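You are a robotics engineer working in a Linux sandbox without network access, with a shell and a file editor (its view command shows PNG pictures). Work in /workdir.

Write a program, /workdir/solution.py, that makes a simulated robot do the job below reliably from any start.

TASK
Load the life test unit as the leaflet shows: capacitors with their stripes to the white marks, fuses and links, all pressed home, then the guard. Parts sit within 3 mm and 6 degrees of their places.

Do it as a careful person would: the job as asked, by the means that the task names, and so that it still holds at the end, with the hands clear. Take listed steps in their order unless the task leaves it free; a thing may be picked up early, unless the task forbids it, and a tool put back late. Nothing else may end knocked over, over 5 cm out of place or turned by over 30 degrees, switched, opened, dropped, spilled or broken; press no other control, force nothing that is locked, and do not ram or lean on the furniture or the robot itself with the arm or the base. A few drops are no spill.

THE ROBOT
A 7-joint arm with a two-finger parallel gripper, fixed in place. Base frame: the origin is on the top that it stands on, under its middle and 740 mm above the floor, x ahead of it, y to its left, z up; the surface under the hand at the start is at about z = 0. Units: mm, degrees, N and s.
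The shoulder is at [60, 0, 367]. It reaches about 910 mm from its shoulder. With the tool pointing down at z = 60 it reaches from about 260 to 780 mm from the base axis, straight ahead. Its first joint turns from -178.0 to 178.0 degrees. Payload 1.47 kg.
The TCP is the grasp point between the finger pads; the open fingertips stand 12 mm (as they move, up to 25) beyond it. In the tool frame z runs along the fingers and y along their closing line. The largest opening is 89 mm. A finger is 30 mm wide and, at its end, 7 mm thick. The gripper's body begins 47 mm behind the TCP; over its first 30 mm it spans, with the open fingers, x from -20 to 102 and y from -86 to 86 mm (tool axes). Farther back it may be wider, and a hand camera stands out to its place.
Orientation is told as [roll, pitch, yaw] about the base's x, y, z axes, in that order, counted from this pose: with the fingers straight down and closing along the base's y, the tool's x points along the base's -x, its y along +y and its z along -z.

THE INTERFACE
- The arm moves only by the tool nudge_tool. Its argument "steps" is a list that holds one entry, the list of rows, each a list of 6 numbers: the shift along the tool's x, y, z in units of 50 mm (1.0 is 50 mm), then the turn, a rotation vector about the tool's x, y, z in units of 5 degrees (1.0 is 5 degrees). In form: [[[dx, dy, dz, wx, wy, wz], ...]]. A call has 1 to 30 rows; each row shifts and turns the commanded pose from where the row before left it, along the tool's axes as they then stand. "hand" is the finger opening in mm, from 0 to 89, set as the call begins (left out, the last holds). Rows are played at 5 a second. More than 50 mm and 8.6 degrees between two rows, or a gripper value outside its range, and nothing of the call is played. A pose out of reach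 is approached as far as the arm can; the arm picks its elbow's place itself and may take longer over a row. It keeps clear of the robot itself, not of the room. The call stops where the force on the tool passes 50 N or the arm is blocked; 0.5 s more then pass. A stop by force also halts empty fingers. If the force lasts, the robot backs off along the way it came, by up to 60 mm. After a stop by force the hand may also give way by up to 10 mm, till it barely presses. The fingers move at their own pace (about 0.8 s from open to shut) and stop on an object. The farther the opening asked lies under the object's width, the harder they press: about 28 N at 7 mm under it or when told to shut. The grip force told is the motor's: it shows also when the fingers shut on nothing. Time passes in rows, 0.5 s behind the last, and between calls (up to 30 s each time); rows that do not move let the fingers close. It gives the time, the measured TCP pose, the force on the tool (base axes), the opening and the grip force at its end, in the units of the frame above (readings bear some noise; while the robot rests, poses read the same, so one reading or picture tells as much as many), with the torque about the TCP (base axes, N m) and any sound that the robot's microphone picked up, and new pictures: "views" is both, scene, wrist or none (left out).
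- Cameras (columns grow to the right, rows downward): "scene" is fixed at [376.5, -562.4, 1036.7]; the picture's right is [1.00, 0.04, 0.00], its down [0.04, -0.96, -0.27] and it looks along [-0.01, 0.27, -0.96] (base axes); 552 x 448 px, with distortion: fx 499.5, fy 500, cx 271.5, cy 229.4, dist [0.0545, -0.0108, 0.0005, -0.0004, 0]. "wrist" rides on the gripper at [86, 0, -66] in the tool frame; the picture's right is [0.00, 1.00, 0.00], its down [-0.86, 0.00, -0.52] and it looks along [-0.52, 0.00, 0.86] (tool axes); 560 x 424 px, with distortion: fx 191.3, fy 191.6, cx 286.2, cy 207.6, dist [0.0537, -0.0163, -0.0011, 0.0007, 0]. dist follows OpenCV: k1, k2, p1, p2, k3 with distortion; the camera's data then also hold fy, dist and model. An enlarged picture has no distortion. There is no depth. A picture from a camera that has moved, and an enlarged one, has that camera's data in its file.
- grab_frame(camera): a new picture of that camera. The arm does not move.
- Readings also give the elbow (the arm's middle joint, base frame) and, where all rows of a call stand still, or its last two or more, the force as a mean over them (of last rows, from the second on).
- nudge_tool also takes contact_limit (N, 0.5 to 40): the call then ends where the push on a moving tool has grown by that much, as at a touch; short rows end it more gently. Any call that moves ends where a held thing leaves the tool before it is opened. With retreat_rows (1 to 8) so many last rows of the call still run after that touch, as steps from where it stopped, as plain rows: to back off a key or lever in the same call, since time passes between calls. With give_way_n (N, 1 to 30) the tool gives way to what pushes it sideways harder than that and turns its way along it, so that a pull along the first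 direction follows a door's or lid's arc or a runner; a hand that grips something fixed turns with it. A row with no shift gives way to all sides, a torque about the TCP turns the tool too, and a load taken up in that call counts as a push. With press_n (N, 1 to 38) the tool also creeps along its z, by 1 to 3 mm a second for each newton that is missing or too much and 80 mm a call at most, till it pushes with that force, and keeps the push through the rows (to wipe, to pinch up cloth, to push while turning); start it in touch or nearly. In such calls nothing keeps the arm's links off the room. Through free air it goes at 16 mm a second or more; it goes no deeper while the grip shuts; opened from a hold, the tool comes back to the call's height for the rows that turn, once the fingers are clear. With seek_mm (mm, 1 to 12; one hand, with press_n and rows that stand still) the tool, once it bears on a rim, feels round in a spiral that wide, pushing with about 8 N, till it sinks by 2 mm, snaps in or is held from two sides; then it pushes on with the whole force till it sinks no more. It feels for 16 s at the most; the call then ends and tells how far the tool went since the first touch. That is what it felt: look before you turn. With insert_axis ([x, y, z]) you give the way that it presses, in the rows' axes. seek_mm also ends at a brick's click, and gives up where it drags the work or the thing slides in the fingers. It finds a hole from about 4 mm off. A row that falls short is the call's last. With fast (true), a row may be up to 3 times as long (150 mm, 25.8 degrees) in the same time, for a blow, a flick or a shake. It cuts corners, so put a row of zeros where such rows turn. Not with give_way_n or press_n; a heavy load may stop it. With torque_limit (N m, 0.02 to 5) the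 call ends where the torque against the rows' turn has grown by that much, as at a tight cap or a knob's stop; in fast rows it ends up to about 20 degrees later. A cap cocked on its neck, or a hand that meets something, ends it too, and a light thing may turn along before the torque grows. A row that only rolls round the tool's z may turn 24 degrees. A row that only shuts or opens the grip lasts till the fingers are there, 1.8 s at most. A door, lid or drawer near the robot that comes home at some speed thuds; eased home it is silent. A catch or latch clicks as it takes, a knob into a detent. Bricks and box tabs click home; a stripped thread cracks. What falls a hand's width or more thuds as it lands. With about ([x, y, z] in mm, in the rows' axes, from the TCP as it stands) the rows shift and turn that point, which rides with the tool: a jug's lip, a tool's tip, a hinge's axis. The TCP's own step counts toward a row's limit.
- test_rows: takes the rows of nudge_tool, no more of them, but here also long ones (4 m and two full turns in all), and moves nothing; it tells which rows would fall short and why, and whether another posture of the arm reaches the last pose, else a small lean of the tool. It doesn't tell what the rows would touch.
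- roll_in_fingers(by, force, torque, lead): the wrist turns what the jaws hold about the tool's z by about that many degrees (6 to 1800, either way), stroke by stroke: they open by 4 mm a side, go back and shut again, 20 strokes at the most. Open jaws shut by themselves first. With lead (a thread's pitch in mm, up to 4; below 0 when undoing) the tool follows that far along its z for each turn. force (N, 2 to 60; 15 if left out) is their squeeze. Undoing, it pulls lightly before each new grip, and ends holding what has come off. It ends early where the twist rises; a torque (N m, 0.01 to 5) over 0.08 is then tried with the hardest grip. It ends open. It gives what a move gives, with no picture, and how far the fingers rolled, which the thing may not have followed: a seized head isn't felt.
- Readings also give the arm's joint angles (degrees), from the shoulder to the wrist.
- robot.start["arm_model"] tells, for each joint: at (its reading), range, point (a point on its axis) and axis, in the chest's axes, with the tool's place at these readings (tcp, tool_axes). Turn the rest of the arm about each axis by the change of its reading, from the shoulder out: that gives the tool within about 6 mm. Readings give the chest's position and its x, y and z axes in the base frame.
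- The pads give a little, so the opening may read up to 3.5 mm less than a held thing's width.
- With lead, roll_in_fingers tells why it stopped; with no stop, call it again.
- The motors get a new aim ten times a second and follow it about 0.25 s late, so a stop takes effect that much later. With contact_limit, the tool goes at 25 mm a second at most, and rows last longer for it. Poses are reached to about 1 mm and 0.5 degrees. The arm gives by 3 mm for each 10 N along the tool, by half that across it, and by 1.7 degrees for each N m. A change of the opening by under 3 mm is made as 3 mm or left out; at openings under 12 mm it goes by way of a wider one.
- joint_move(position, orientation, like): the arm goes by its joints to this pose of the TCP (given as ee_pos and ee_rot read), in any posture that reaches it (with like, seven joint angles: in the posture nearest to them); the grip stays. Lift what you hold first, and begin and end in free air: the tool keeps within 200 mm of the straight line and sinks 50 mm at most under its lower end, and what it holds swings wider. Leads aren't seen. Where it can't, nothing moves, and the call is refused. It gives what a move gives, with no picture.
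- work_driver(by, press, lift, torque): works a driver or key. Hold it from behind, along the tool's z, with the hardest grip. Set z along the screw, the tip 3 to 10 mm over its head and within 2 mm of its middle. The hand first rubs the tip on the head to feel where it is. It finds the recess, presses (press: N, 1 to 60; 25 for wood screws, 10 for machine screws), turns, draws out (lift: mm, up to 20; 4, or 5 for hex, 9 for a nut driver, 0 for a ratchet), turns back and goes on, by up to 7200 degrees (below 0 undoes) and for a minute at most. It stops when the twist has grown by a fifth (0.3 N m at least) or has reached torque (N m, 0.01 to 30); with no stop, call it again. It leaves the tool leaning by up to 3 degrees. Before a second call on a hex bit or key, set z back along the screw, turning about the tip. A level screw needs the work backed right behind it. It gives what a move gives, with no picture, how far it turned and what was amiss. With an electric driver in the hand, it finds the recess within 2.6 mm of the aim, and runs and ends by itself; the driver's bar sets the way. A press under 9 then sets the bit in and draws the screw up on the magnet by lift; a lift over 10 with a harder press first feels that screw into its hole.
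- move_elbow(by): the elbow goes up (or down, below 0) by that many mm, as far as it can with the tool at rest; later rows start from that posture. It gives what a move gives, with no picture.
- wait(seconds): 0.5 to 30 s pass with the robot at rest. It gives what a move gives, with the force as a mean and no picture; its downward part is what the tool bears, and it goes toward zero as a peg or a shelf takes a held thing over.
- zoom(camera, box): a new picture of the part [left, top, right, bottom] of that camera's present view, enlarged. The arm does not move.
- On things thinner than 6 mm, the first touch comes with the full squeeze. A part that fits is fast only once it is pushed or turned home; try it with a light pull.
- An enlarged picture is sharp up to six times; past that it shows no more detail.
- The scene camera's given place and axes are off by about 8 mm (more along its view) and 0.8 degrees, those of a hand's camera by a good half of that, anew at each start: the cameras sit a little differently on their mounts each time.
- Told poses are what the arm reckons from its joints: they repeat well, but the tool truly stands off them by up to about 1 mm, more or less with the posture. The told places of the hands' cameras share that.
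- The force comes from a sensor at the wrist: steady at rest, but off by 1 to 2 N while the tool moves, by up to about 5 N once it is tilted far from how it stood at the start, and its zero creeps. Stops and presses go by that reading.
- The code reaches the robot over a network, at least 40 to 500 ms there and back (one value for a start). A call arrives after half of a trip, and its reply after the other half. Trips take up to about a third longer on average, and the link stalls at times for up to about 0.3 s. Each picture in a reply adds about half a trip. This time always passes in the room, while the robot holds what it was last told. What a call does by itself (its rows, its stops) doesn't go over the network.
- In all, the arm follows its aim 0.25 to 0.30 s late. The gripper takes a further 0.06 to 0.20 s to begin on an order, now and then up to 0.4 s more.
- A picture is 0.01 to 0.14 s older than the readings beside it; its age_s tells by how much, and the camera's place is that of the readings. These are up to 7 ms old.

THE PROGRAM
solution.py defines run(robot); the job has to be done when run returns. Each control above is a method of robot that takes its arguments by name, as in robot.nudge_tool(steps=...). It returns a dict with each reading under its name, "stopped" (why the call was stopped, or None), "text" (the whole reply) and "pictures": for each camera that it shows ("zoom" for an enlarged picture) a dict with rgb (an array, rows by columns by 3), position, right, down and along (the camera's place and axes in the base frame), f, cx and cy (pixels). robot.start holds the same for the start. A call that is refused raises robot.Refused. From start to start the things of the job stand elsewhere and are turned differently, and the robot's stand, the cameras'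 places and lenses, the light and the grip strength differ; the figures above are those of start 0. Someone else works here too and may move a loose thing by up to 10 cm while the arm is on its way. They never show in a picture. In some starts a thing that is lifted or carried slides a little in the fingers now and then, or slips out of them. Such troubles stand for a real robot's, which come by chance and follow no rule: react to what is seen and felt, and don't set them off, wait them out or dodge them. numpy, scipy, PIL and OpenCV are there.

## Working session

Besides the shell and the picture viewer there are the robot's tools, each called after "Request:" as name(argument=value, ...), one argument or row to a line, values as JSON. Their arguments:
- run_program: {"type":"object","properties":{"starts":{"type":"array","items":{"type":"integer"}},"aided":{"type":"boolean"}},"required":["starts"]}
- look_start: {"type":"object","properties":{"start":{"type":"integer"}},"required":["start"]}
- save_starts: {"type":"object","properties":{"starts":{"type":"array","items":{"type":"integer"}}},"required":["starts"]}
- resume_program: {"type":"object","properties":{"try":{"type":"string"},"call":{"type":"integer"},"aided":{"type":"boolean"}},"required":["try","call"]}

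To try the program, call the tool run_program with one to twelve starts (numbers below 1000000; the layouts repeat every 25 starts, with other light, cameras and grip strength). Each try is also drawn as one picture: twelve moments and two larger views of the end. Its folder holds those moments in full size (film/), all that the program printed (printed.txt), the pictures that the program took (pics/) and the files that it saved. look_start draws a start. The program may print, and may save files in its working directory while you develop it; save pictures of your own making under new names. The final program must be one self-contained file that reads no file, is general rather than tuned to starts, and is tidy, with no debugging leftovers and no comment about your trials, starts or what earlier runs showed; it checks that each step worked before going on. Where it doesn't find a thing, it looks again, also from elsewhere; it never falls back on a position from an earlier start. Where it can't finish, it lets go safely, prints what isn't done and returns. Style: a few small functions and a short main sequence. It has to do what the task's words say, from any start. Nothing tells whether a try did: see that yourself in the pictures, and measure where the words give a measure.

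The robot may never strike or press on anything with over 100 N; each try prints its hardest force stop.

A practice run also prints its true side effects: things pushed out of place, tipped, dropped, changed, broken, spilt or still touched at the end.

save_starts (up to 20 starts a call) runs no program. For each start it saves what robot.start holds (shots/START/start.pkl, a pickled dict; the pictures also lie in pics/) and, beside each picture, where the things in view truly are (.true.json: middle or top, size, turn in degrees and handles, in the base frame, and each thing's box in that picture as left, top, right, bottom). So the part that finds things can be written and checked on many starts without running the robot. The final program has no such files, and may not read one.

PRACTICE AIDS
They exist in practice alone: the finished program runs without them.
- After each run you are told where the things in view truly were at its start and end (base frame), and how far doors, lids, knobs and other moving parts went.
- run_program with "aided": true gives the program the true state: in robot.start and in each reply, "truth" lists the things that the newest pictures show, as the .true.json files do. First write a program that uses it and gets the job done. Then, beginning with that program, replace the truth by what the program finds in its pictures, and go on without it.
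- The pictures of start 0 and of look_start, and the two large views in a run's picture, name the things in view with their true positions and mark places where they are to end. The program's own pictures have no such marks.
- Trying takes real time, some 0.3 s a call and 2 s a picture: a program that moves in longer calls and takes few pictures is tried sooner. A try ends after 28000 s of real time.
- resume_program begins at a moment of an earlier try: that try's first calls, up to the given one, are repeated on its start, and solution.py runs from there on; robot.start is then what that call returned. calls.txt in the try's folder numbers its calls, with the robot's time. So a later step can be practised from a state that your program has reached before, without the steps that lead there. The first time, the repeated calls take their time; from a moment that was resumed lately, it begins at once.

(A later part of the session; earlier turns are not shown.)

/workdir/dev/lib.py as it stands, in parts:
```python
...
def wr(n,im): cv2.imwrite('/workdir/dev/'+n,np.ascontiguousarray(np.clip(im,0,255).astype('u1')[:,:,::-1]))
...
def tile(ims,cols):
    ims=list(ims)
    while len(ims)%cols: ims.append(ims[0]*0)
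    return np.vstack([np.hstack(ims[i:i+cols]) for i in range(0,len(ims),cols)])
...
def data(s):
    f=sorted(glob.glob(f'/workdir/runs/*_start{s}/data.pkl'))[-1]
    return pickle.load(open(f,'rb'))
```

View /workdir/dev/a.png

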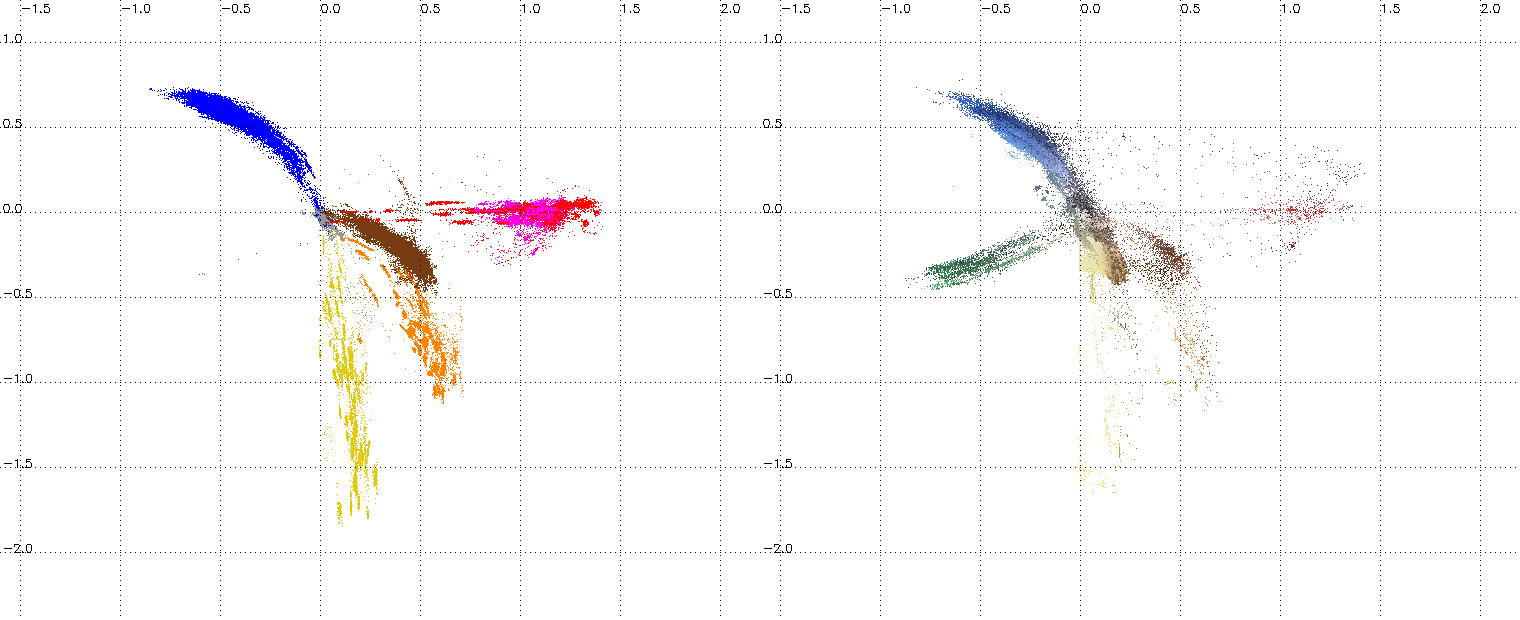

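```bash
cd /workdir; ls; ls src dev; wc -l src/*; cat src/a_geometry.py src/b_things.py
```

```text
dev
pics
runs
shots
solution.py
src
start0
dev:
a.png
b.png
ba.py
base.py
e1.py
e2.py
e3.py
he3.npy
lib.py
m0.png
m1.png
mk.sh
mont.py
sheet.py
t.py
ut.py

src:
a_geometry.py
b_things.py
c_arm.py
d_camera.py
e_bench.py
  113 src/a_geometry.py
   67 src/b_things.py
  223 src/c_arm.py
  140 src/d_camera.py
  161 src/e_bench.py
  704 total
"""Load the life test unit: capacitors, fuses, links, then the guard.

All lengths are in mm. Poses are 4 x 4 matrices; most helpers also take stacks of them.
"""
from collections import namedtuple

import cv2
import numpy as np
from scipy.optimize import least_squares
from scipy.spatial.transform import Rotation


class Setback(Exception):
    """A step did not work; the caller may look again and try anew."""


# ---------------------------------------------------------------- poses and solids

DOWN = np.diag([-1.0, 1.0, -1.0])
UP = np.array([0.0, 0.0, 1.0])
RANDOM = np.random.default_rng(0)


def pose(R=np.eye(3), p=(0, 0, 0)):
    R, p = np.asarray(R, float), np.asarray(p, float)
    T = np.zeros(np.broadcast_shapes(R.shape[:-2], p.shape[:-1]) + (4, 4))
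    T[..., :3, :3], T[..., :3, 3], T[..., 3, 3] = R, p, 1
    return T


def shift(x=0.0, y=0.0, z=0.0):
    return pose(p=np.stack(np.broadcast_arrays(x, y, z), -1))


def rotation(vector):
    vector = np.asarray(vector, float)
    return Rotation.from_rotvec(vector.reshape(-1, 3)).as_matrix().reshape(vector.shape + (3,))


def turn(axis, degrees):
    return pose(rotation(np.radians(degrees)[..., None] * np.eye(3)["xyz".index(axis)]))


def twist(v):
    """The pose for a shift (mm) and a rotation vector (degrees)."""
    return pose(rotation(np.radians(v[..., 3:])), v[..., :3])


def untwist(T):
    vector = Rotation.from_matrix(T[..., :3, :3].reshape(-1, 3, 3)).as_rotvec(degrees=True)
    return np.concatenate([T[..., :3, 3], vector.reshape(T.shape[:-2] + (3,))], -1)


def inverse(T):
    R = np.swapaxes(T[..., :3, :3], -1, -2)
    return pose(R, -(R @ T[..., :3, 3:])[..., 0])


def apply(T, points):
    """Carry n x 3 points by one pose, or by each of a stack of poses."""
    return np.asarray(points, float) @ np.swapaxes(T[..., :3, :3], -1, -2) + T[..., None, :3, 3]


def flat(x, y, yaw, z=0.0):
    return shift(x, y, z) @ turn("z", yaw)


def heading(T):
    return np.degrees(np.arctan2(T[..., 1, 0], T[..., 0, 0]))


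def norm(v):
    return np.sqrt((np.asarray(v, float) ** 2).sum(-1))


def apart(A, B):
    """Distance (mm) and angle (degrees) between two poses."""
    d = untwist(inverse(A) @ B)
    return norm(d[..., :3]), norm(d[..., 3:])


def grid(*axes):
    return np.stack(np.meshgrid(*axes, indexing="ij"), -1).reshape(-1, len(axes)).astype(float)


Solid = namedtuple("Solid", "pose half round")


def block(frame, x, y, length, width, low, high, round=False):
    """An upright box, or a cylinder, in the given frame."""
    return Solid(frame @ shift(x, y, (low + high) / 2), np.array([length, width, high - low]) / 2, round)


def distance(solid, points):
    q = (points - solid.pose[:3, 3]) @ solid.pose[:3, :3]
    if solid.round:
        q = np.stack([np.hypot(q[..., 0], q[..., 1]), q[..., 2]], -1)
    q = np.abs(q) - solid.half[int(solid.round):]
    return norm(np.maximum(q, 0)) + np.minimum(q.max(-1), 0)


def clearance(centres, radii, solids, far=40.0):
    """The least gap between each set of spheres and the solids, counted up to `far`."""
    sets = centres.reshape((-1,) + centres.shape[-2:])
    gap = np.full(len(sets), far)
    middle = sets.mean(1)
    reach = (norm(sets - middle[:, None]) + radii).max(1)
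    for solid in solids:
        near = np.flatnonzero(distance(solid, middle) - reach < gap)
        gap[near] = np.minimum(gap[near], (distance(solid, sets[near]) - radii).min(-1))
    return gap.reshape(centres.shape[:-2])


# ---------------------------------------------------------------- the things of the job

# A part's frame lies in the middle of its body: z up as fitted, x across, the stripe towards -y.
Kind = namedtuple("Kind", "name family size pin_length")
BLUE = Kind("blue capacitor", "capacitor", (30, 30, 40), 6)
BROWN = Kind("brown capacitor", "capacitor", (25, 25, 32), 6)
YELLOW = Kind("yellow fuse", "fuse", (29, 9, 22), 10)
RED = Kind("red fuse", "fuse", (29, 9, 22), 10)
ORANGE = Kind("orange fuse", "fuse", (29, 9, 22), 10)
LINK = Kind("link", "link", (30, 11, 22), 12)
GUARD = Kind("guard", "guard", (50, 12, 18), 0)

# The sockets in the leaflet's order: kind, place on the unit, height of the seat above the table.
Socket = namedtuple("Socket", "kind x y z")
SOCKETS = [Socket(BLUE, -58, 56, 35), Socket(BROWN, 0, 56, 35), Socket(BLUE, 58, 56, 35),
           Socket(BROWN, -58, 6, 35), Socket(BLUE, 0, 6, 35), Socket(BROWN, 58, 6, 35),
           Socket(YELLOW, -58, -48, 40), Socket(RED, 0, -48, 40), Socket(ORANGE, 58, -48, 40),
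           Socket(LINK, -29, -82, 41), Socket(LINK, 29, -82, 41)]
BOARD_TOP, PCB_TOP, COLLAR_TOP, RING_TOP, SLOT_TOP = 12.0, 35.0, 46.0, 20.0, 25.0
RINGS = [(-295, -30, 32), (-235, -30, 27), (-175, -30, 32), (-295, 60, 27), (-235, 60, 32), (-175, 60, 27)]
SLOTS = [(175, -25, 36, 13), (235, -25, 36, 13), (295, -25, 36, 13), (190, -80, 35, 16), (260, -80, 35, 16)]
LEAFLET_SIZE, LEAFLET_LEAN = (420, 305), 30

ROOM = [block(np.eye(4), 0, 0, 4000, 4000, -200, 0)]
CLUTTER = [block(np.eye(4), 0, 0, 4000, 4000, -200, 62)]
STAND = [block(np.eye(4), 0, 45, 280, 352, 75, 100), block(np.eye(4), 0, 0, 214, 214, 0, 75, True),
         block(np.eye(4), 60, 0, 130, 130, 100, 420, True), block(np.eye(4), -80, 165, 110, 110, 100, 1500, True)]


def kit_solids(kit):
    return ([block(kit, 0, 0, 700, 320, 0, BOARD_TOP)]
            + [block(kit, x, y, d, d, 0, RING_TOP, True) for x, y, d in RINGS]
            + [block(kit, x, y, a, b, 0, SLOT_TOP) for x, y, a, b in SLOTS])


def unit_solids(unit):
    solids = [block(unit, 0, 0, 230, 200, 0, PCB_TOP)]
    for kind, x, y, z in SOCKETS:
        if kind.family == "capacitor":
            solids.append(block(unit, x, y, kind.size[0] + 8, kind.size[0] + 8, 0, COLLAR_TOP, True))
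        else:
            solids.append(block(unit, x, y, 37, 18, 0, z))
    for sx, sy in grid([-1, 1], [-1, 1]):
        solids += [block(unit, 84 * sx, 31 + 56.5 * sy, 17, 6, 0, 47), block(unit, 98 * sx, 31 + 40 * sy, 6, 17, 0, 47)]
    return solids


def leaflet_solids(foot):
    """`foot` lies at the middle of the leaflet's lower edge, with y towards its back."""
    width, height = LEAFLET_SIZE
    return [block(foot @ turn("x", -LEAFLET_LEAN), 0, 60, width + 20, 126, -20, height + 8)]


def part_solids(kind, T):
    width, depth, height = kind.size
    if kind is GUARD:
        return [block(T, 0, 0, width, depth, -9, 9), block(T, 0, 0, 190, 108, -63, -9)]
    pins = (12, 12) if kind.family == "capacitor" else (24, 4)
    return [block(T, 0, 0, width, depth, -height / 2, height / 2, kind.family == "capacitor"),
            block(T, 0, 0, *pins, -height / 2 - kind.pin_length, -height / 2)]


def seat(unit, socket):
    """The pose of a part that is pressed home in this socket."""
    return unit @ shift(socket.x, socket.y, socket.z + socket.kind.size[2] / 2)
```

```bash
cd /workdir; cat src/c_arm.py src/d_camera.py
```

```text
# ---------------------------------------------------------------- the arm and its hand

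def fingertip(opening):
    """How far the fingertips stand beyond the TCP; they swing on 55 mm links."""
    return np.sqrt(55.0 ** 2 - (opening / 2 - 9) ** 2) - 30.3


def finger_spheres(opening, shut_to=None):
    """Spheres (x, y, z, radius) that cover both fingers while they shut from one opening to another."""
    spheres = []
    for width in {opening, opening if shut_to is None else shut_to}:
        pad = [(x, y, z, 1.5) for x, y, z in grid(np.linspace(-14.5, 14.5, 7), [1.5, 5.5], [-1.5, -6])]
        back = [(x, 7, z, 7) for x, z in grid([-9, 0, 9], [-17, -26, -35, -46])]
        edge = [(x, y, z, 2) for x, y, z in grid([-14, 14], [2, 12], [-12, -19, -27, -37])]
        link = [(0, 14 + 7.5 * i, -47 - 6.5 * i, 8) for i in range(5)]
        finger = np.array(pad + back + edge + link) + [0, width / 2, fingertip(width), 0]
        spheres += [finger, finger * [1, -1, 1, 1]]
    return np.concatenate(spheres)


PALM = np.array([(x * (14 + 0.12 * (-59 - z)), y, z, 13) for x, y, z in
                 grid([-1, 1], [-39, -20, 0, 20, 39], [-59, -78, -98, -120, -142])]
                + [(0, 0, -168, 48), (93, 0, -84, 21), (72, 0, -101, 9), (57, 0, -113, 9)])


def hand_spheres(opening, shut_to=None):
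    return np.concatenate([finger_spheres(opening, shut_to), PALM])


def gap_of(spheres, T, solids):
    return clearance(apply(T, spheres[:, :3]), spheres[:, 3], solids)


class Arm:
    """Kinematics from robot.start['arm_model']; joint angles are in degrees."""

    def __init__(self, start):
        model = start["arm_model"]
        chest = pose(np.transpose(start["chest axes"]), start["chest position"])
        self.zero, self.limits = np.array(model["at"]), np.array(model["range"]).T
        self.points = apply(chest, model["point"])
        self.axes = np.array(model["axis"]) @ chest[:3, :3].T
        self.axes /= norm(self.axes)[:, None]
        self.tool = tool_pose(start)
        shoulder, _, _, elbow, wrist, _, flange = self.points
        fore = self.axes[4] * np.sign(self.axes[4] @ (elbow - wrist))
        back = self.axes[6] * np.sign(self.axes[6] @ (flange - self.tool[:3, 3]))
        self.links = ([(2, shoulder + (elbow - shoulder) * s, 65) for s in (0.45, 0.7, 1)]
                      + [(3, (elbow + wrist + 240 * fore) / 2, 62)]
                      + [(4, wrist + s * fore, 50) for s in (240, 180, 120, 60)] + [(4, wrist, 52)]
                      + [(5, flange + s * back, 47) for s in (50, 90, 125)])
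        self.radii = np.array([link[2] for link in self.links], float)

    def chain(self, q):
        """The motion of each link since the start, for a stack of postures."""
        R = rotation(np.radians(q - self.zero)[..., None] * self.axes)
        steps = pose(R, self.points - (R @ self.points[..., None])[..., 0])
        for i in range(1, 7):
            steps[:, i] = steps[:, i - 1] @ steps[:, i]
        return steps

    def forward(self, q):
        return self.chain(q)[:, 6] @ self.tool

    def solve(self, targets, q, rounds=45):
        """Damped least squares from the postures q; also tells which of them arrived."""
        q = np.array(q, float)
        low, high = self.limits[0] + 5, self.limits[1] - 5
        low[3] = 24
        for step in range(rounds + 1):
            chain = self.chain(q)
            T = chain[:, 6] @ self.tool
            spin = untwist(targets @ inverse(T))[:, 3:]
            error = np.concatenate([targets[..., :3, 3] - T[:, :3, 3], 4 * spin], 1)
            if step == rounds or norm(error).max() < 0.1:
                break
            axes = (chain[..., :3, :3] @ self.axes[..., None])[..., 0]
            points = (chain[..., :3, :3] @ self.points[..., None])[..., 0] + chain[..., :3, 3]
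            J = np.concatenate([np.radians(np.cross(axes, T[:, None, :3, 3] - points)), 4 * axes], 2)
            J[((q <= low) & ((J @ error[..., None])[..., 0] < 0)) | ((q >= high) & ((J @ error[..., None])[..., 0] > 0))] = 0
            change = (J @ np.linalg.solve(np.swapaxes(J, 1, 2) @ J + 0.05 * np.eye(6), error[..., None]))[..., 0]
            q += change / np.maximum(1, np.abs(change).max(1, keepdims=True) / 25)
            if step < rounds // 2 and rounds > 20:
                q[:, ::2] = (q[:, ::2] + 180) % 360 - 180
                q[:, 1::2] = np.clip(q[:, 1::2], low[1::2], high[1::2])
            else:
                q = np.clip(q, low, high)
        return q, norm(error) < 1.0

    def room(self, q, solids):
        """The least gap between the arm's links and the solids, its stand or its own hand."""
        chain = self.chain(q)
        centres = np.stack([apply(chain[:, i], [c])[:, 0] for i, c, _ in self.links], 1)
        palm = apply(chain[:, 6] @ self.tool, [(0, 0, -100), (93, 0, -84), (0, 0, -10), (0, 0, -230)])
        own = norm(palm[:, :, None] - centres[:, None, :4]) - self.radii[:4] - np.array([60, 25, 50, 50])[:, None]
        camera = norm(palm[:, 1:2] - centres[:, 4:9]) - self.radii[4:9] - 22
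        return np.min([clearance(centres[:, 1:], self.radii[1:], solids + STAND), own.min((1, 2)), camera.min(1)], 0)

    def postures(self, targets, solids, near):
        """For each target the handiest clear posture, and its cost (infinite where there is none)."""
        seeds = np.array([(-0.7 * a, 25, a, 105, b, c, 0) for a, b, c in
                          [(0, 0, 50), (0, 80, 70), (0, -80, 70), (0, 0, -30), (0, 0, 130),
                           (60, -40, 70), (-60, 40, 70), (0, 170, 40)]], float)
        wrist = apply(targets, [(0, 0, -250)])[:, 0] - self.points[0]
        q = np.tile(np.vstack([seeds, near]), (len(targets), 1, 1))
        q[:, :-1, 0] += np.degrees(np.arctan2(wrist[:, 1], wrist[:, 0]))[:, None]
        q, each = q.reshape(-1, 7), np.repeat(targets, q.shape[1], 0)
        q[:, 6] = (q[:, 6] + heading(inverse(self.forward(q)) @ each) + 180) % 360 - 180
        q, arrived = self.solve(each, q)
        room = self.room(q, solids)
        margin = np.minimum(q - self.limits[0], self.limits[1] - q)
        cost = (np.abs(q - near).max(1) / 150 + np.abs(q[:, 2]) / 90 + (np.maximum(25 - margin, 0) / 12).sum(1)
                + (40 - room) / 15 + np.maximum(50 - q[:, 3], 0) / 15 + np.maximum(np.abs(q[:, 4]) - 120, 0) / 60)
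        cost = np.where(arrived & (room > 6), cost, np.inf).reshape(len(targets), -1)
        best = cost.argmin(1)
        return q.reshape(len(targets), -1, 7)[np.arange(len(targets)), best], cost.min(1)

    def route(self, start, goal, spheres, solids):
        """Postures to pass so that straight runs of the joints keep clear; the goal comes last."""
        def gaps(q):
            return np.minimum(self.room(q, solids), gap_of(spheres, self.forward(q), solids + STAND))

        def clear(a, b):
            steps = np.linspace(0, 1, int(np.abs(b - a).max() / 2.5) + 3)[:, None]
            q = a + (b - a) * steps
            ends = norm(self.forward(q)[:, None, :3, 3] - places)
            return (gaps(q) > np.minimum(22, (slack + 0.2 * ends).min(1))).all()

        places = self.forward(np.array([start, goal]))[:, :3, 3]
        slack = np.minimum(gaps(np.array([start, goal])), 22) - 4
        if clear(start, goal):
            return [goal]
        ends = np.array([start, goal])
        lifted = [self.solve(shift(z=rise) @ self.forward(ends), ends, 20)[0] for rise in (60, 140, 240)]
        firsts, lasts = [start] + [q[0] for q in lifted], [goal] + [q[1] for q in lifted]
        pairs = sorted(((i, j) for i in range(4) for j in range(4)), key=sum)[1:]
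        for i, j in pairs:
            if clear(firsts[i], lasts[j]) and clear(start, firsts[i]) and clear(lasts[j], goal):
                return [firsts[i]][:i] + [lasts[j]][:j] + [goal]
        vias = (start + goal) / 2 + RANDOM.normal(size=(300, 7)) * [30, 25, 30, 25, 50, 35, 20] + [0, -20, 0, -10, 0, 0, 0]
        vias = np.clip(vias, self.limits[0] + 25, self.limits[1] - 25)
        for via in vias[gaps(vias) > 39][:25]:
            ups = [next((i for i in range(4) if clear(q[i], via) and clear(q[0], q[i])), None) for q in (firsts, lasts)]
            if None not in ups:
                return [firsts[ups[0]]][:ups[0]] + [via] + [lasts[ups[1]]][:ups[1]] + [goal]
        raise Setback("no clear way for the arm")


def tool_pose(reading):
    return pose(Rotation.from_euler("xyz", reading["ee_rot"], degrees=True).as_matrix() @ DOWN, reading["ee_pos"])


class Hand:
    """The robot's controls, in terms of poses."""

    def __init__(self, robot):
        self.robot, self.reading, self.arm = robot, robot.start, Arm(robot.start)
        self.load = np.zeros((0, 4))

    def call(self, control, **arguments):
        try:
            reply = getattr(self.robot, control)(**arguments)
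        except self.robot.Refused as refusal:
            raise Setback(f"{control} was refused: {refusal}") from None
        if "ee_pos" in reply:
            self.reading = reply
        return reply

    @property
    def pose(self):
        return tool_pose(self.reading)

    @property
    def joints(self):
        return np.array(self.reading["joint angles"])

    @property
    def width(self):
        return self.reading["width"]

    def rest(self):
        return np.array(self.call("wait", seconds=0.5)["ft_force"])

    def grip(self, opening):
        self.call("nudge_tool", steps=[[[0] * 6]], hand=float(opening))

    def line(self, target, pace=20.0, **options):
        """Go straight to the target by `pace` mm a row; tells why it stopped, if it did."""
        way = untwist(inverse(self.pose) @ target)
        count = int(max(norm(way[:3]) / pace, norm(way[3:]) / 5)) + 1
        shifts = way[:3] / count @ rotation(np.radians(way[3:]) * np.arange(count)[:, None] / count)
        rows = np.c_[shifts / 50, np.tile(way[3:] / count / 5, (count, 1))].tolist()
        for first in range(0, count, 30):
            stopped = self.call("nudge_tool", steps=[rows[first:first + 30]], **options)["stopped"]
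            if stopped:
                return stopped
        return None

    def travel(self, target, solids, posture=None):
        """Go by the joints to a pose in free air, round whatever is in the way."""
        if posture is None:
            (posture,), (cost,) = self.arm.postures(target[None], solids, self.joints)
            if not np.isfinite(cost):
                raise Setback("the pose is out of reach")
        spheres = np.concatenate([hand_spheres(self.width), self.load])
        for via in self.arm.route(self.joints, posture, spheres, solids):
            for q in self.legs(self.joints, via):
                T = target if np.array_equal(q, posture) else self.arm.forward(q[None])[0]
                angles = Rotation.from_matrix(T[:3, :3] @ DOWN).as_euler("xyz", degrees=True)
                reply = self.call("joint_move", position=T[:3, 3].tolist(), orientation=angles.tolist(), like=q.tolist())
                if reply["stopped"]:
                    raise Setback(f"the arm was stopped on its way: {reply['stopped']}")

    def legs(self, a, b):
        """Split a run of the joints till each piece is nearly straight, as joint_move wants it."""
        steps = np.linspace(0, 1, 11)[:, None]
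        way = self.arm.forward(a + (b - a) * steps)[:, :3, 3]
        bulge = norm(way - (way[0] + (way[-1] - way[0]) * steps)).max()
        if bulge < 130 and way[:, 2].min() > min(way[0, 2], way[-1, 2]) - 30:
            return [b]
        return self.legs(a, (a + b) / 2) + self.legs((a + b) / 2, b)


# ---------------------------------------------------------------- cameras

class View:
    """A picture with its camera; `mount` corrects the told place and `gains` the colour cast."""

    def __init__(self, picture, mount=np.eye(4), gains=1.0):
        axes = np.c_[picture["right"], picture["down"], picture["along"]]
        self.told = pose(Rotation.from_matrix(axes).as_matrix(), picture["position"])
        self.pose = self.told @ mount
        self.rgb = (picture["rgb"] * np.float32(gains)).astype(np.float32)
        self.f, self.centre = picture["f"], np.array([picture["cx"], picture["cy"]])
        self.bend = picture.get("dist", (0.0, 0.0))[:2]
        self.size = np.array(self.rgb.shape[1::-1])

    def depth(self, points):
        return (points - self.pose[:3, 3]) @ self.pose[:3, 2]

    def project(self, points):
        q = (np.asarray(points, float) - self.pose[:3, 3]) @ self.pose[:3, :3]
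        u = q[..., :2] / np.maximum(q[..., 2:], 1.0)
        r2 = np.minimum((u * u).sum(-1, keepdims=True), 3.0)
        return u * (1 + self.bend[0] * r2 + self.bend[1] * r2 * r2) * self.f + self.centre

    def at_height(self, pixel, z):
        ray = self.pose[:3, :3] @ np.append((pixel - self.centre) / self.f, 1)
        return self.pose[:3, 3] + ray * (z - self.pose[2, 3]) / ray[2]

    def shows(self, pixels, border=0):
        return ((pixels >= border) & (pixels <= self.size - 1 - border)).all(-1)

    def plan(self, frame, half, scale, image=None):
        """The picture laid out flat on the frame's x-y plane, with columns along x and rows along y."""
        x, y = (np.arange(-round(h * scale), round(h * scale) + 1) / scale for h in half)
        points = frame[:3, 3] + x[None, :, None] * frame[:3, 0] + y[:, None, None] * frame[:3, 1]
        return sample(self.rgb if image is None else image, self.project(points))


def sample(image, pixels):
    """The image's values at these pixels; zero outside it."""
    places = np.clip(pixels, -9, 9999).astype(np.float32).reshape(-1, pixels.shape[-2], 2)
    values = [cv2.remap(image, places[i:i + 30000], None, cv2.INTER_LINEAR) for i in range(0, len(places), 30000)]
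    return np.concatenate(values).reshape(pixels.shape[:-1] + image.shape[2:])


def blur(image, sigma):
    return cv2.GaussianBlur(np.asarray(image, np.float32), (0, 0), float(sigma))


def ramp(values, zero, one):
    return np.clip((values - zero) / (one - zero), 0, 1).astype(np.float32)


def tints(rgb):
    """Redness and blueness against green, free of the brightness, and the brightness itself."""
    logs = np.log(rgb + 8)
    return logs[..., 0] - logs[..., 1], logs[..., 2] - logs[..., 1], rgb.max(-1)


def shade(rgb, name):
    """How much each pixel, from 0 to 1, has the colour of this material."""
    red, blue, light = tints(rgb)
    rules = {"pcb": lambda: ramp(red, -0.15, -0.35) * ramp(blue, 0.0, -0.12),
             "wood": lambda: ramp(red - blue, 0.2, 0.35) * ramp(red, 0.45, 0.3) * ramp(blue, -0.9, -0.7) * ramp(red, -0.1, 0),
             "table": lambda: ramp(blue - red, 0.25, 0.5) * ramp(blue, 0.05, 0.2),
             "white": lambda: ramp(np.abs(red - blue), 0.3, 0.15) * ramp(np.abs(red), 0.25, 0.12) * ramp(light, 70, 110),
             "blue": lambda: ramp(blue - red, 1.1, 1.45) * ramp(blue, 0.5, 0.7),
             "brown": lambda: ramp(red, 0.25, 0.42) * ramp(red, 1.1, 0.85) * ramp(blue + 0.5 * red, -0.25, -0.08),
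             "yellow": lambda: ramp(blue, -0.6, -0.85) * ramp(red, 0.42, 0.3),
             "orange": lambda: ramp(blue, -0.42, -0.62) * ramp(red, 0.32, 0.45),
             "red": lambda: ramp(red, 0.6, 0.9) * ramp(blue, -0.4, -0.2)}
    return rules[name]() * ramp(light, 15, 30)


class Eye:
    """Takes pictures and knows where the hand must stand for them."""

    def __init__(self, hand):
        self.hand, self.mount, self.gains = hand, np.eye(4), 1.0
        self.lens = View(hand.robot.start["pictures"]["wrist"])
        self.on_tool = inverse(hand.pose) @ self.lens.told

    def scene(self):
        return View(self.hand.call("grab_frame", camera="scene")["pictures"]["scene"])

    def snap(self, point, span):
        """An enlarged wrist picture that shows about `span` mm round the point."""
        self.lens.pose = self.hand.pose @ self.on_tool @ self.mount
        height = np.clip(span * self.lens.f / max(self.lens.depth(point), 30), self.lens.size[1] / 6, self.lens.size[1] / 1.25)
        half = self.lens.size / self.lens.size[1] * height / 2
        middle = np.clip(self.lens.project(point), half, self.lens.size - half)
        box = np.r_[middle - half, middle + half].tolist()
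        return View(self.hand.call("zoom", camera="wrist", box=box)["pictures"]["zoom"], self.mount, self.gains)

    def tool_at(self, view):
        """The tool's pose when the picture was taken."""
        return view.told @ inverse(self.on_tool)

    def stations(self, point, sights, ranges, lifts=(8, 20)):
        """Tool poses that show the point along each line of sight, clear above the fingers, at any roll."""
        poses = []
        for sight in sights:
            side = np.cross(sight, [1, 0.01, 0])
            frame = pose(np.c_[side / norm(side), np.cross(sight, side) / norm(side), sight], point)
            for roll, far, lift in grid(np.arange(0, 360, 30), ranges, lifts):
                poses.append(frame @ shift(z=-far) @ turn("z", roll) @ turn("x", -lift) @ inverse(self.on_tool))
        return np.array(poses)

    def look(self, point, span, sights, ranges, solids, wish=None):
        """Picture the point from the handiest station that is clear and has a free line of sight."""
        hand, poses = self.hand, self.stations(point, sights, ranges)
        lenses = (poses @ self.on_tool)[:, :3, 3]
        lines = point + (lenses - point)[:, None] * np.linspace(0.2, 1, 17)[:, None]
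        spheres = np.concatenate([hand_spheres(hand.width), hand.load])
        free = (gap_of(spheres, poses, solids + STAND + CLUTTER) > 24) & (clearance(lines, np.zeros(17), solids + STAND) > 8)
        poses = poses[free]
        effort = apart(hand.pose, poses)[1] / 200 + (1 + poses[:, 2, 2]) * 2 + (0 if wish is None else wish(poses))
        order = np.argsort(effort)
        for batch in np.array_split(order, len(order) // 60 + 1):
            if not len(batch):
                break
            postures, costs = hand.arm.postures(poses[batch], solids, hand.joints)
            for i in np.argsort(costs + effort[batch])[:min(3, np.isfinite(costs).sum())]:
                try:
                    hand.travel(poses[batch[i]], solids + CLUTTER, postures[i])
                except Setback:
                    continue
                hand.rest()
                return self.snap(point, span)
        raise Setback("no place to look from")


def sight(lean, bearing):
    """A line of sight that looks down, `lean` degrees off the vertical, towards the bearing."""
    return (turn("z", bearing) @ turn("y", -lean))[:3, :3] @ -UP


def sights_round(*leans, step=45):
    return [sight(lean, bearing) for lean in leans for bearing in (range(0, 360, step) if lean else [0])]
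```

```bash
cd /workdir; cat src/e_bench.py; cat dev/e3.py dev/lib.py dev/mk.sh
```

```text
# ---------------------------------------------------------------- finding the unit, the board and the leaflet

def drawing(half, scale, shapes):
    """A template from (x, y, length, width, value) rectangles; a width of 0 makes a disc."""
    x, y = np.meshgrid(*(np.arange(-round(h * scale), round(h * scale) + 1) / scale for h in half))
    image = np.zeros(x.shape, np.float32)
    for cx, cy, length, width, value in shapes:
        inset = (np.minimum(length / 2 - np.abs(x - cx), width / 2 - np.abs(y - cy)) if width
                 else length / 2 - np.hypot(x - cx, y - cy))
        image += (value - image) * np.clip(inset * scale + 0.5, 0, 1)
    return image


def peak(scores):
    """The best score and its place, in pixels from the middle."""
    row, column = np.unravel_index(scores.argmax(), scores.shape)
    place = np.array([column, row], float)
    if 0 < row < scores.shape[0] - 1 and 0 < column < scores.shape[1] - 1:
        for axis, (a, b, c) in enumerate([scores[row, column - 1:column + 2], scores[row - 1:row + 2, column]]):
            place[axis] += (a - c) / (2 * min(a - 2 * b + c, -1e-9))
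    return scores.max(), place - (np.array(scores.shape[::-1]) - 1) / 2


def search_plan(view, layers, half, scale, guess, radius, yaws):
    """Where on the bench the (material, height, shapes) layers fit best; returns a score up to 1 and the frame."""
    smooth = blur(view.rgb, max(0.5, 0.4 * view.f / view.depth(guess[:3, 3]) / scale))
    prepared = [(shade(smooth, name), z, drawing(half, scale, shapes)) for name, z, shapes in layers]
    full = sum(np.maximum(template, 0).sum() for _, _, template in prepared)
    best = (-np.inf, guess)
    for yaw in yaws:
        frame = guess @ turn("z", yaw)
        scores = sum(cv2.matchTemplate(view.plan(frame @ shift(z=z), np.add(half, radius), scale, mask), template, cv2.TM_CCORR)
                     for mask, z, template in prepared)
        score, place = peak(scores / full)
        if score > best[0]:
            best = (score, frame @ shift(*place / scale))
    return best


def search_unit(view, guess, radius, yaws=np.arange(0, 360, 6)):
    pcb = [(0, 0, 270, 240, -1), (0, 0, 228, 198, 1)] + [(s.x, s.y, 37, 18, -1) for s in SOCKETS[6:]]
    layers = [("pcb", PCB_TOP, pcb)] + [(s.kind.name.split()[0], s.z, [(s.x, s.y, 36, 17, 10)]) for s in SOCKETS[6:9]]
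    _, frame = search_plan(view, layers, (135, 120), 0.2, guess, radius, yaws)
    return search_plan(view, layers, (135, 120), 0.7, frame, 12, np.arange(-5, 5.1, 1))


def search_kit(view, guess):
    outline = [(0, 0, 760, 380, -1), (0, 0, 700, 320, 1), (0, 0, 330, 320, 0.3), (243, 85, 200, 130, 0)]
    holders = [(x, y, d, 0, 6) for x, y, d in RINGS] + [(*slot, 6) for slot in SLOTS]
    layers = [("wood", BOARD_TOP, outline), ("table", 0, [(0, 0, 760, 380, 1), (0, 0, 700, 320, -1)]),
              ("white", 22, holders)]
    _, frame = search_plan(view, layers, (380, 190), 0.15, guess, 220, np.arange(0, 360, 3))
    return search_plan(view, layers, (380, 190), 0.5, frame, 15, np.arange(-3, 3.1, 0.5))


Landmark = namedtuple("Landmark", "point half shapes")


def socket_landmarks(socket):
    kind, x, y, z = socket
    if kind.family == "capacitor":
        holes = [shape for dy in (-5, 5) for shape in [(0, dy, 4.4, 0, 1), (0, dy, 2.6, 0, -1)]]
        return [Landmark((x, y, z), (4, 9), holes),
                Landmark((x, y - kind.size[0] / 2 - 3.2, COLLAR_TOP), (8, 3.5), [(0, 0, 10.6, 3.2, 1)])]
    if kind.family == "fuse":
        return [Landmark((x, y, z), (21, 12), [(0, 0, 36.6, 17.6, 1)])]
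    return [Landmark((x, y, z), (15, 5), [shape for dx in (-10, 10) for shape in [(dx, 0, 6.8, 0, 1), (dx, 0, 5, 0, 0)]])]


def holder_landmarks():
    return ([Landmark((x, y, RING_TOP), (11.5, 11.5), [(0, 0, d, 0, 1), (0, 0, 16, 0, 0)]) for x, y, d in RINGS]
            + [Landmark((x, y, SLOT_TOP), (16, b / 2 - 1), [(0, 0, a, b, 1), (0, 0, 26, b - 10, 0)]) for x, y, a, b in SLOTS])


def spot(view, frame, landmarks, radius, scale=5):
    """The landmarks that show within `radius` of their places, and their pixels."""
    points, pixels = [], []
    for point, half, shapes in landmarks:
        patch = frame @ shift(*point)
        if not view.shows(view.project(apply(patch, grid([-half[0], half[0]], [-half[1], half[1]], [0]))), 3).all():
            continue
        plan = view.plan(patch, np.add(half, radius), scale)
        grey = plan[..., 0] if half[0] > 20 else plan[..., 2] if half[0] > 11 else plan.mean(2)
        score, place = peak(cv2.matchTemplate(grey, blur(drawing(half, scale, shapes), 0.3 * scale), cv2.TM_CCOEFF_NORMED))
        if score > 0.62 and np.abs(place).max() < radius * scale - 1:
            points.append(point)
            pixels.append(view.project(apply(patch, [(*place / scale, 0)])[0]))
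    return np.reshape(points, (-1, 3)), np.reshape(pixels, (-1, 2))


def align(views, frame, landmarks, radii, least=4):
    """Move a frame on the bench till its landmarks fall on what the views show."""
    for radius in radii:
        found = [(view, *spot(view, frame, landmarks, radius)) for view in views]
        points = np.concatenate([p for _, p, _ in found])
        if len(points) < least:
            raise Setback("too few landmarks are in sight")
        seen = np.array([view.at_height(u, p[2]) for view, ps, us in found for p, u in zip(ps, us)])
        fit = least_squares(lambda v: np.r_[(apply(frame @ flat(*v), points) - seen)[:, :2].ravel(), 0.2 * v[2]],
                            np.zeros(3), loss="soft_l1", f_scale=0.3)
        frame = frame @ flat(*fit.x)
    if (norm(fit.fun[:-1].reshape(-1, 2)) < 1.2).sum() < least:
        raise Setback("the landmarks do not agree")
    return frame


def calibrate(views, unit):
    """From several views of the unit: the wrist camera's true seat on the hand, and the unit's frame."""
    landmarks = [mark for socket in SOCKETS for mark in socket_landmarks(socket)]
    frames = [search_unit(view, unit, 40, np.arange(-6, 7, 3))[1] for view in views]
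    state = np.zeros(12)

    def unpack(v):
        return twist(v[:6]), unit @ twist(v[6:])

    def errors(v):
        mount, frame = unpack(v)
        rows = [v * [0.08, 0.08, 0.08, 0.4, 0.4, 0.4, 0, 0, 0.5, 1, 1, 0]]
        for view, (points, pixels) in zip(views, found):
            view.pose = view.told @ mount
            rows.append((view.project(apply(frame, points)) - pixels).ravel())
        return np.concatenate(rows)

    for radius in (4, 2.5, 1.5):
        found = [spot(view, frame, landmarks, radius) for view, frame in zip(views, frames)]
        state = least_squares(errors, state, loss="soft_l1", f_scale=0.5).x
        misfit = np.abs(errors(state)[12:])
        frames = [unpack(state)[1]] * len(views)
    if sum(len(points) >= 6 for points, _ in found) < 3 or np.median(misfit) > 0.8:
        raise Setback("the wrist camera could not be calibrated on the unit")
    marks = apply(frames[0], [socket_landmarks(socket)[1].point for socket in SOCKETS[:6]])
    white = np.concatenate([sample(view.rgb, view.project(marks)) for view in views])
    white = white[white.min(1) > 60]
    return *unpack(state), np.median(white[:, 1:2] / white, 0)


def search_leaflet(views, kit):
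    """The leaflet stands behind the board; its pale sheet is matched in its own leaning plane."""
    width, height = LEAFLET_SIZE
    masks = [2 * shade(blur(view.rgb, 1.5), "white") - shade(view.rgb, "table") for view in views]
    rim = np.linspace(-1, 1, 15)
    edge = np.array([(width / 2 * s, 0, 0, 0, 0, 1) for s in np.r_[rim, rim]]
                    + [(width / 2 * side, 0, height * 0.3 * (1 + s), -side, 0, 0) for s in rim for side in (-1, 1)])

    def scores(states, band):
        sheets = kit @ flat(*states.T) @ turn("x", -LEAFLET_LEAN)
        inner, outer = (apply(sheets, edge[:, :3] + sign * band * edge[:, 3:]) for sign in (1, -1))
        total = 0
        for view, mask in zip(views, masks):
            a, b = view.project(inner), view.project(outer)
            total = total + ((sample(mask, a) - sample(mask, b)) * (view.shows(a) & view.shows(b))).mean(1)
        return total / len(views)

    states = grid(np.arange(-260, 261, 14), np.arange(170, 361, 7), np.arange(-24, 25, 3))
    for band, spread in ((9, 0), (6, 4), (4, 2), (3, 1)):
        states = states + RANDOM.normal(size=states.shape) * [1.5, 1, 0.3] * spread
        score = scores(states, band)
        states = np.repeat(states[np.argsort(-score)[:15]], 40, 0)
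    return score.max(), kit @ flat(*states[0])


import pickle,time
def run(robot):
    t0=time.time()
    hand=Hand(robot); eye=Eye(hand); D={'start':robot.start,'close':[]}
    def pack(v): return dict(rgb=np.clip(v.rgb/np.float32(eye.gains)+.5,0,255).astype('u1'),told=v.told,f=v.f,centre=v.centre)
    hand.line(shift(z=max(0,380-hand.pose[2,3]))@hand.pose,40)
    v=View(robot.start['pictures']['scene'])
    _,unit=search_unit(v,flat(*v.at_height(v.centre,0)[:2],0),450); _,kit=search_kit(v,unit); _,leaf=search_leaflet([v],kit)
    solids=ROOM+leaflet_solids(leaf@shift(y=-25))
    P=apply(unit,[(0,-10,35)])[0]; views=[]; seen=[]
    for s in [[sight(0,0)]]+[[sight(28,b+d) for d in (-25,0,25)] for b in (0,90,180,270)]:
        wish=(lambda T:-np.minimum(np.min([apart(S,T)[1] for S in seen],0),75)/25) if seen else None
        try: views.append(eye.look(P,215,s,[240,280],solids,wish)); seen.append(hand.pose)
        except Setback as e: print('cal',e)
    D['cal']=[pack(v) for v in views]
    eye.mount,unit,eye.gains=calibrate(views,unit)
    print('mount',untwist(eye.mount).round(2),'unit',unit[:3,3].round(1),unit[2,:2].round(3))
    views=[]
    for x,y in [(-280,-85),(-280,150),(0,150),(0,-85),(280,-85),(280,150)]:
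        try: views.append(eye.look(apply(kit,[(x,y,15)])[0],380,sights_round(0,15,30),[330,400],solids))
        except Setback as e: print('survey',e)
    D['survey']=[pack(v) for v in views]; D.update(unit=unit,kit=kit,leaf=leaf,mount=eye.mount,gains=eye.gains)
    _,leaf=search_leaflet(views,kit); solids=ROOM+leaflet_solids(leaf)+unit_solids(unit)
    truth={(t['name'],tuple(t['centre'])):t for t in robot.start['truth']}
    for t in robot.start['truth']:
        if not any(k in t['name'] for k in ('capacitor','fuse','link','guard')): continue
        P=np.array(t['centre'],float); 
        if 'guard' in t['name']: P[2]=75
        vs=[];used=[]
        for k in range(2):
            wish=(lambda T:np.maximum(0,np.max([(lambda d:d/norm(d)[:,None])(P-(T@eye.on_tool)[:,:3,3])@u for u in used],0)-np.cos(np.radians(45)))*25) if used else None
            try: v=eye.look(P,75,sights_round(0,15,32,45),[190,240],solids,wish)
            except Setback as e: print(t['name'],e); continue
            d=P-v.pose[:3,3]; used.append(d/norm(d)); vs.append(pack(v))
        D['close'].append((t,vs))
    D['end']=hand.call('grab_frame',camera='scene')['truth']
    pickle.dump(D,open('data.pkl','wb'))
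import glob,pickle,json,time,os
for _f in sorted(glob.glob('/workdir/src/[a-y]_*.py')): exec(compile(open(_f).read(),_f,'exec'))
np.set_printoptions(precision=2,suppress=True,linewidth=170)
def wr(n,im): cv2.imwrite('/workdir/dev/'+n,np.ascontiguousarray(np.clip(im,0,255).astype('u1')[:,:,::-1]))
def start_of(s): return pickle.load(open(f'/workdir/shots/{s}/start.pkl','rb'))
def truth_of(s):
    return [t for t in json.load(open(f'/workdir/shots/{s}/pics/000_scene.true.json'))['things']]
def tile(ims,cols):
    ims=list(ims)
    while len(ims)%cols: ims.append(ims[0]*0)
    return np.vstack([np.hstack(ims[i:i+cols]) for i in range(0,len(ims),cols)])
def unpack(d,mount=np.eye(4),gains=1.0):
    R=d['told'][:3,:3]
    return View(dict(rgb=d['rgb'],right=R[:,0],down=R[:,1],along=R[:,2],position=d['told'][:3,3],f=d['f'],cx=d['centre'][0],cy=d['centre'][1]),mount,gains)
def data(s):
    f=sorted(glob.glob(f'/workdir/runs/*_start{s}/data.pkl'))[-1]
    return pickle.load(open(f,'rb'))
#!/bin/bash
cd /workdir; cat src/[a-y]_*.py "$@" > solution.py; date
```

View /workdir/start0/pics/000_scene.png

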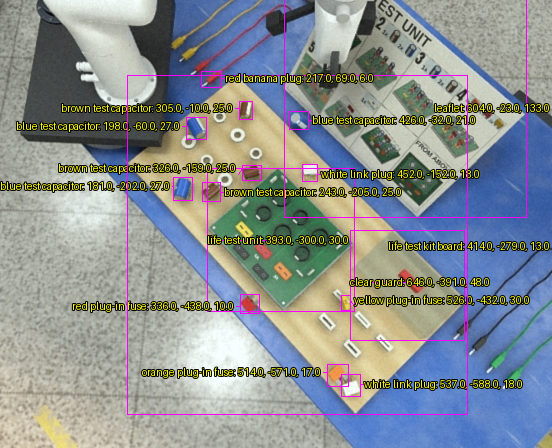

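```bash
cd /workdir/dev; cat > t.py <<'E'
from lib import *
d=data(0)
for t,vs in d['close']: print(json.dumps(t))
ims=[]
for t,vs in d['close']:
    for v in vs: ims.append(cv2.resize(v['rgb'],(280,212),interpolation=cv2.INTER_AREA))
wr('a.png',tile(ims,6))
print(d['close'][1][1][0]['rgb'].shape,d['close'][1][1][0]['f'],d['survey'][0]['f'])
E
python t.py
```

```text
{"name": "clear guard", "centre": [646.0, -391.0, 48.0], "size": [190.0, 108.0, 72.0], "yaw": -45.0, "tilt": 0, "foot_top_z": [12.0, 84.0]}
{"name": "blue test capacitor", "centre": [181.0, -202.0, 27.0], "size": [30.0, 30.0, 46.0], "yaw": -11.0, "tilt": 90, "foot_top_z": [8.0, 46.0]}
{"name": "brown test capacitor", "centre": [326.0, -159.0, 25.0], "size": [25.0, 25.0, 38.0], "yaw": -70.0, "tilt": 90, "foot_top_z": [9.0, 40.0]}
{"name": "blue test capacitor", "centre": [426.0, -32.0, 21.0], "size": [30.0, 30.0, 46.0], "yaw": 34.0, "tilt": 26, "foot_top_z": [-7.0, 50.0]}
{"name": "brown test capacitor", "centre": [243.0, -205.0, 25.0], "size": [25.0, 25.0, 38.0], "yaw": -45.0, "tilt": 90, "foot_top_z": [7.0, 42.0]}
{"name": "blue test capacitor", "centre": [198.0, -60.0, 27.0], "size": [30.0, 30.0, 46.0], "yaw": -148.0, "tilt": 90, "foot_top_z": [6.0, 48.0]}
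{"name": "brown test capacitor", "centre": [305.0, -10.0, 25.0], "size": [25.0, 25.0, 38.0], "yaw": 174.0, "tilt": 90, "foot_top_z": [7.0, 42.0]}
{"name": "yellow plug-in fuse", "centre": [526.0, -432.0, 30.0], "size": [29.0, 9.0, 32.0], "yaw": 107.0, "tilt": 0, "foot_top_z": [14.0, 46.0]}
{"name": "red plug-in fuse", "centre": [336.0, -438.0, 10.0], "size": [29.0, 9.0, 32.0], "yaw": -47.0, "tilt": 111, "foot_top_z": [0.0, 20.0]}
{"name": "orange plug-in fuse", "centre": [514.0, -571.0, 17.0], "size": [29.0, 9.0, 32.0], "yaw": -137.0, "tilt": 90, "foot_top_z": [12.0, 21.0]}
{"name": "white link plug", "centre": [452.0, -152.0, 18.0], "size": [30.0, 11.0, 34.0], "yaw": -175.0, "tilt": 90, "foot_top_z": [12.0, 23.0]}
{"name": "white link plug", "centre": [537.0, -588.0, 18.0], "size": [30.0, 11.0, 34.0], "yaw": 21.0, "tilt": 90, "foot_top_z": [12.0, 23.0]}
(420, 560, 3) 1142.4 361.1
```

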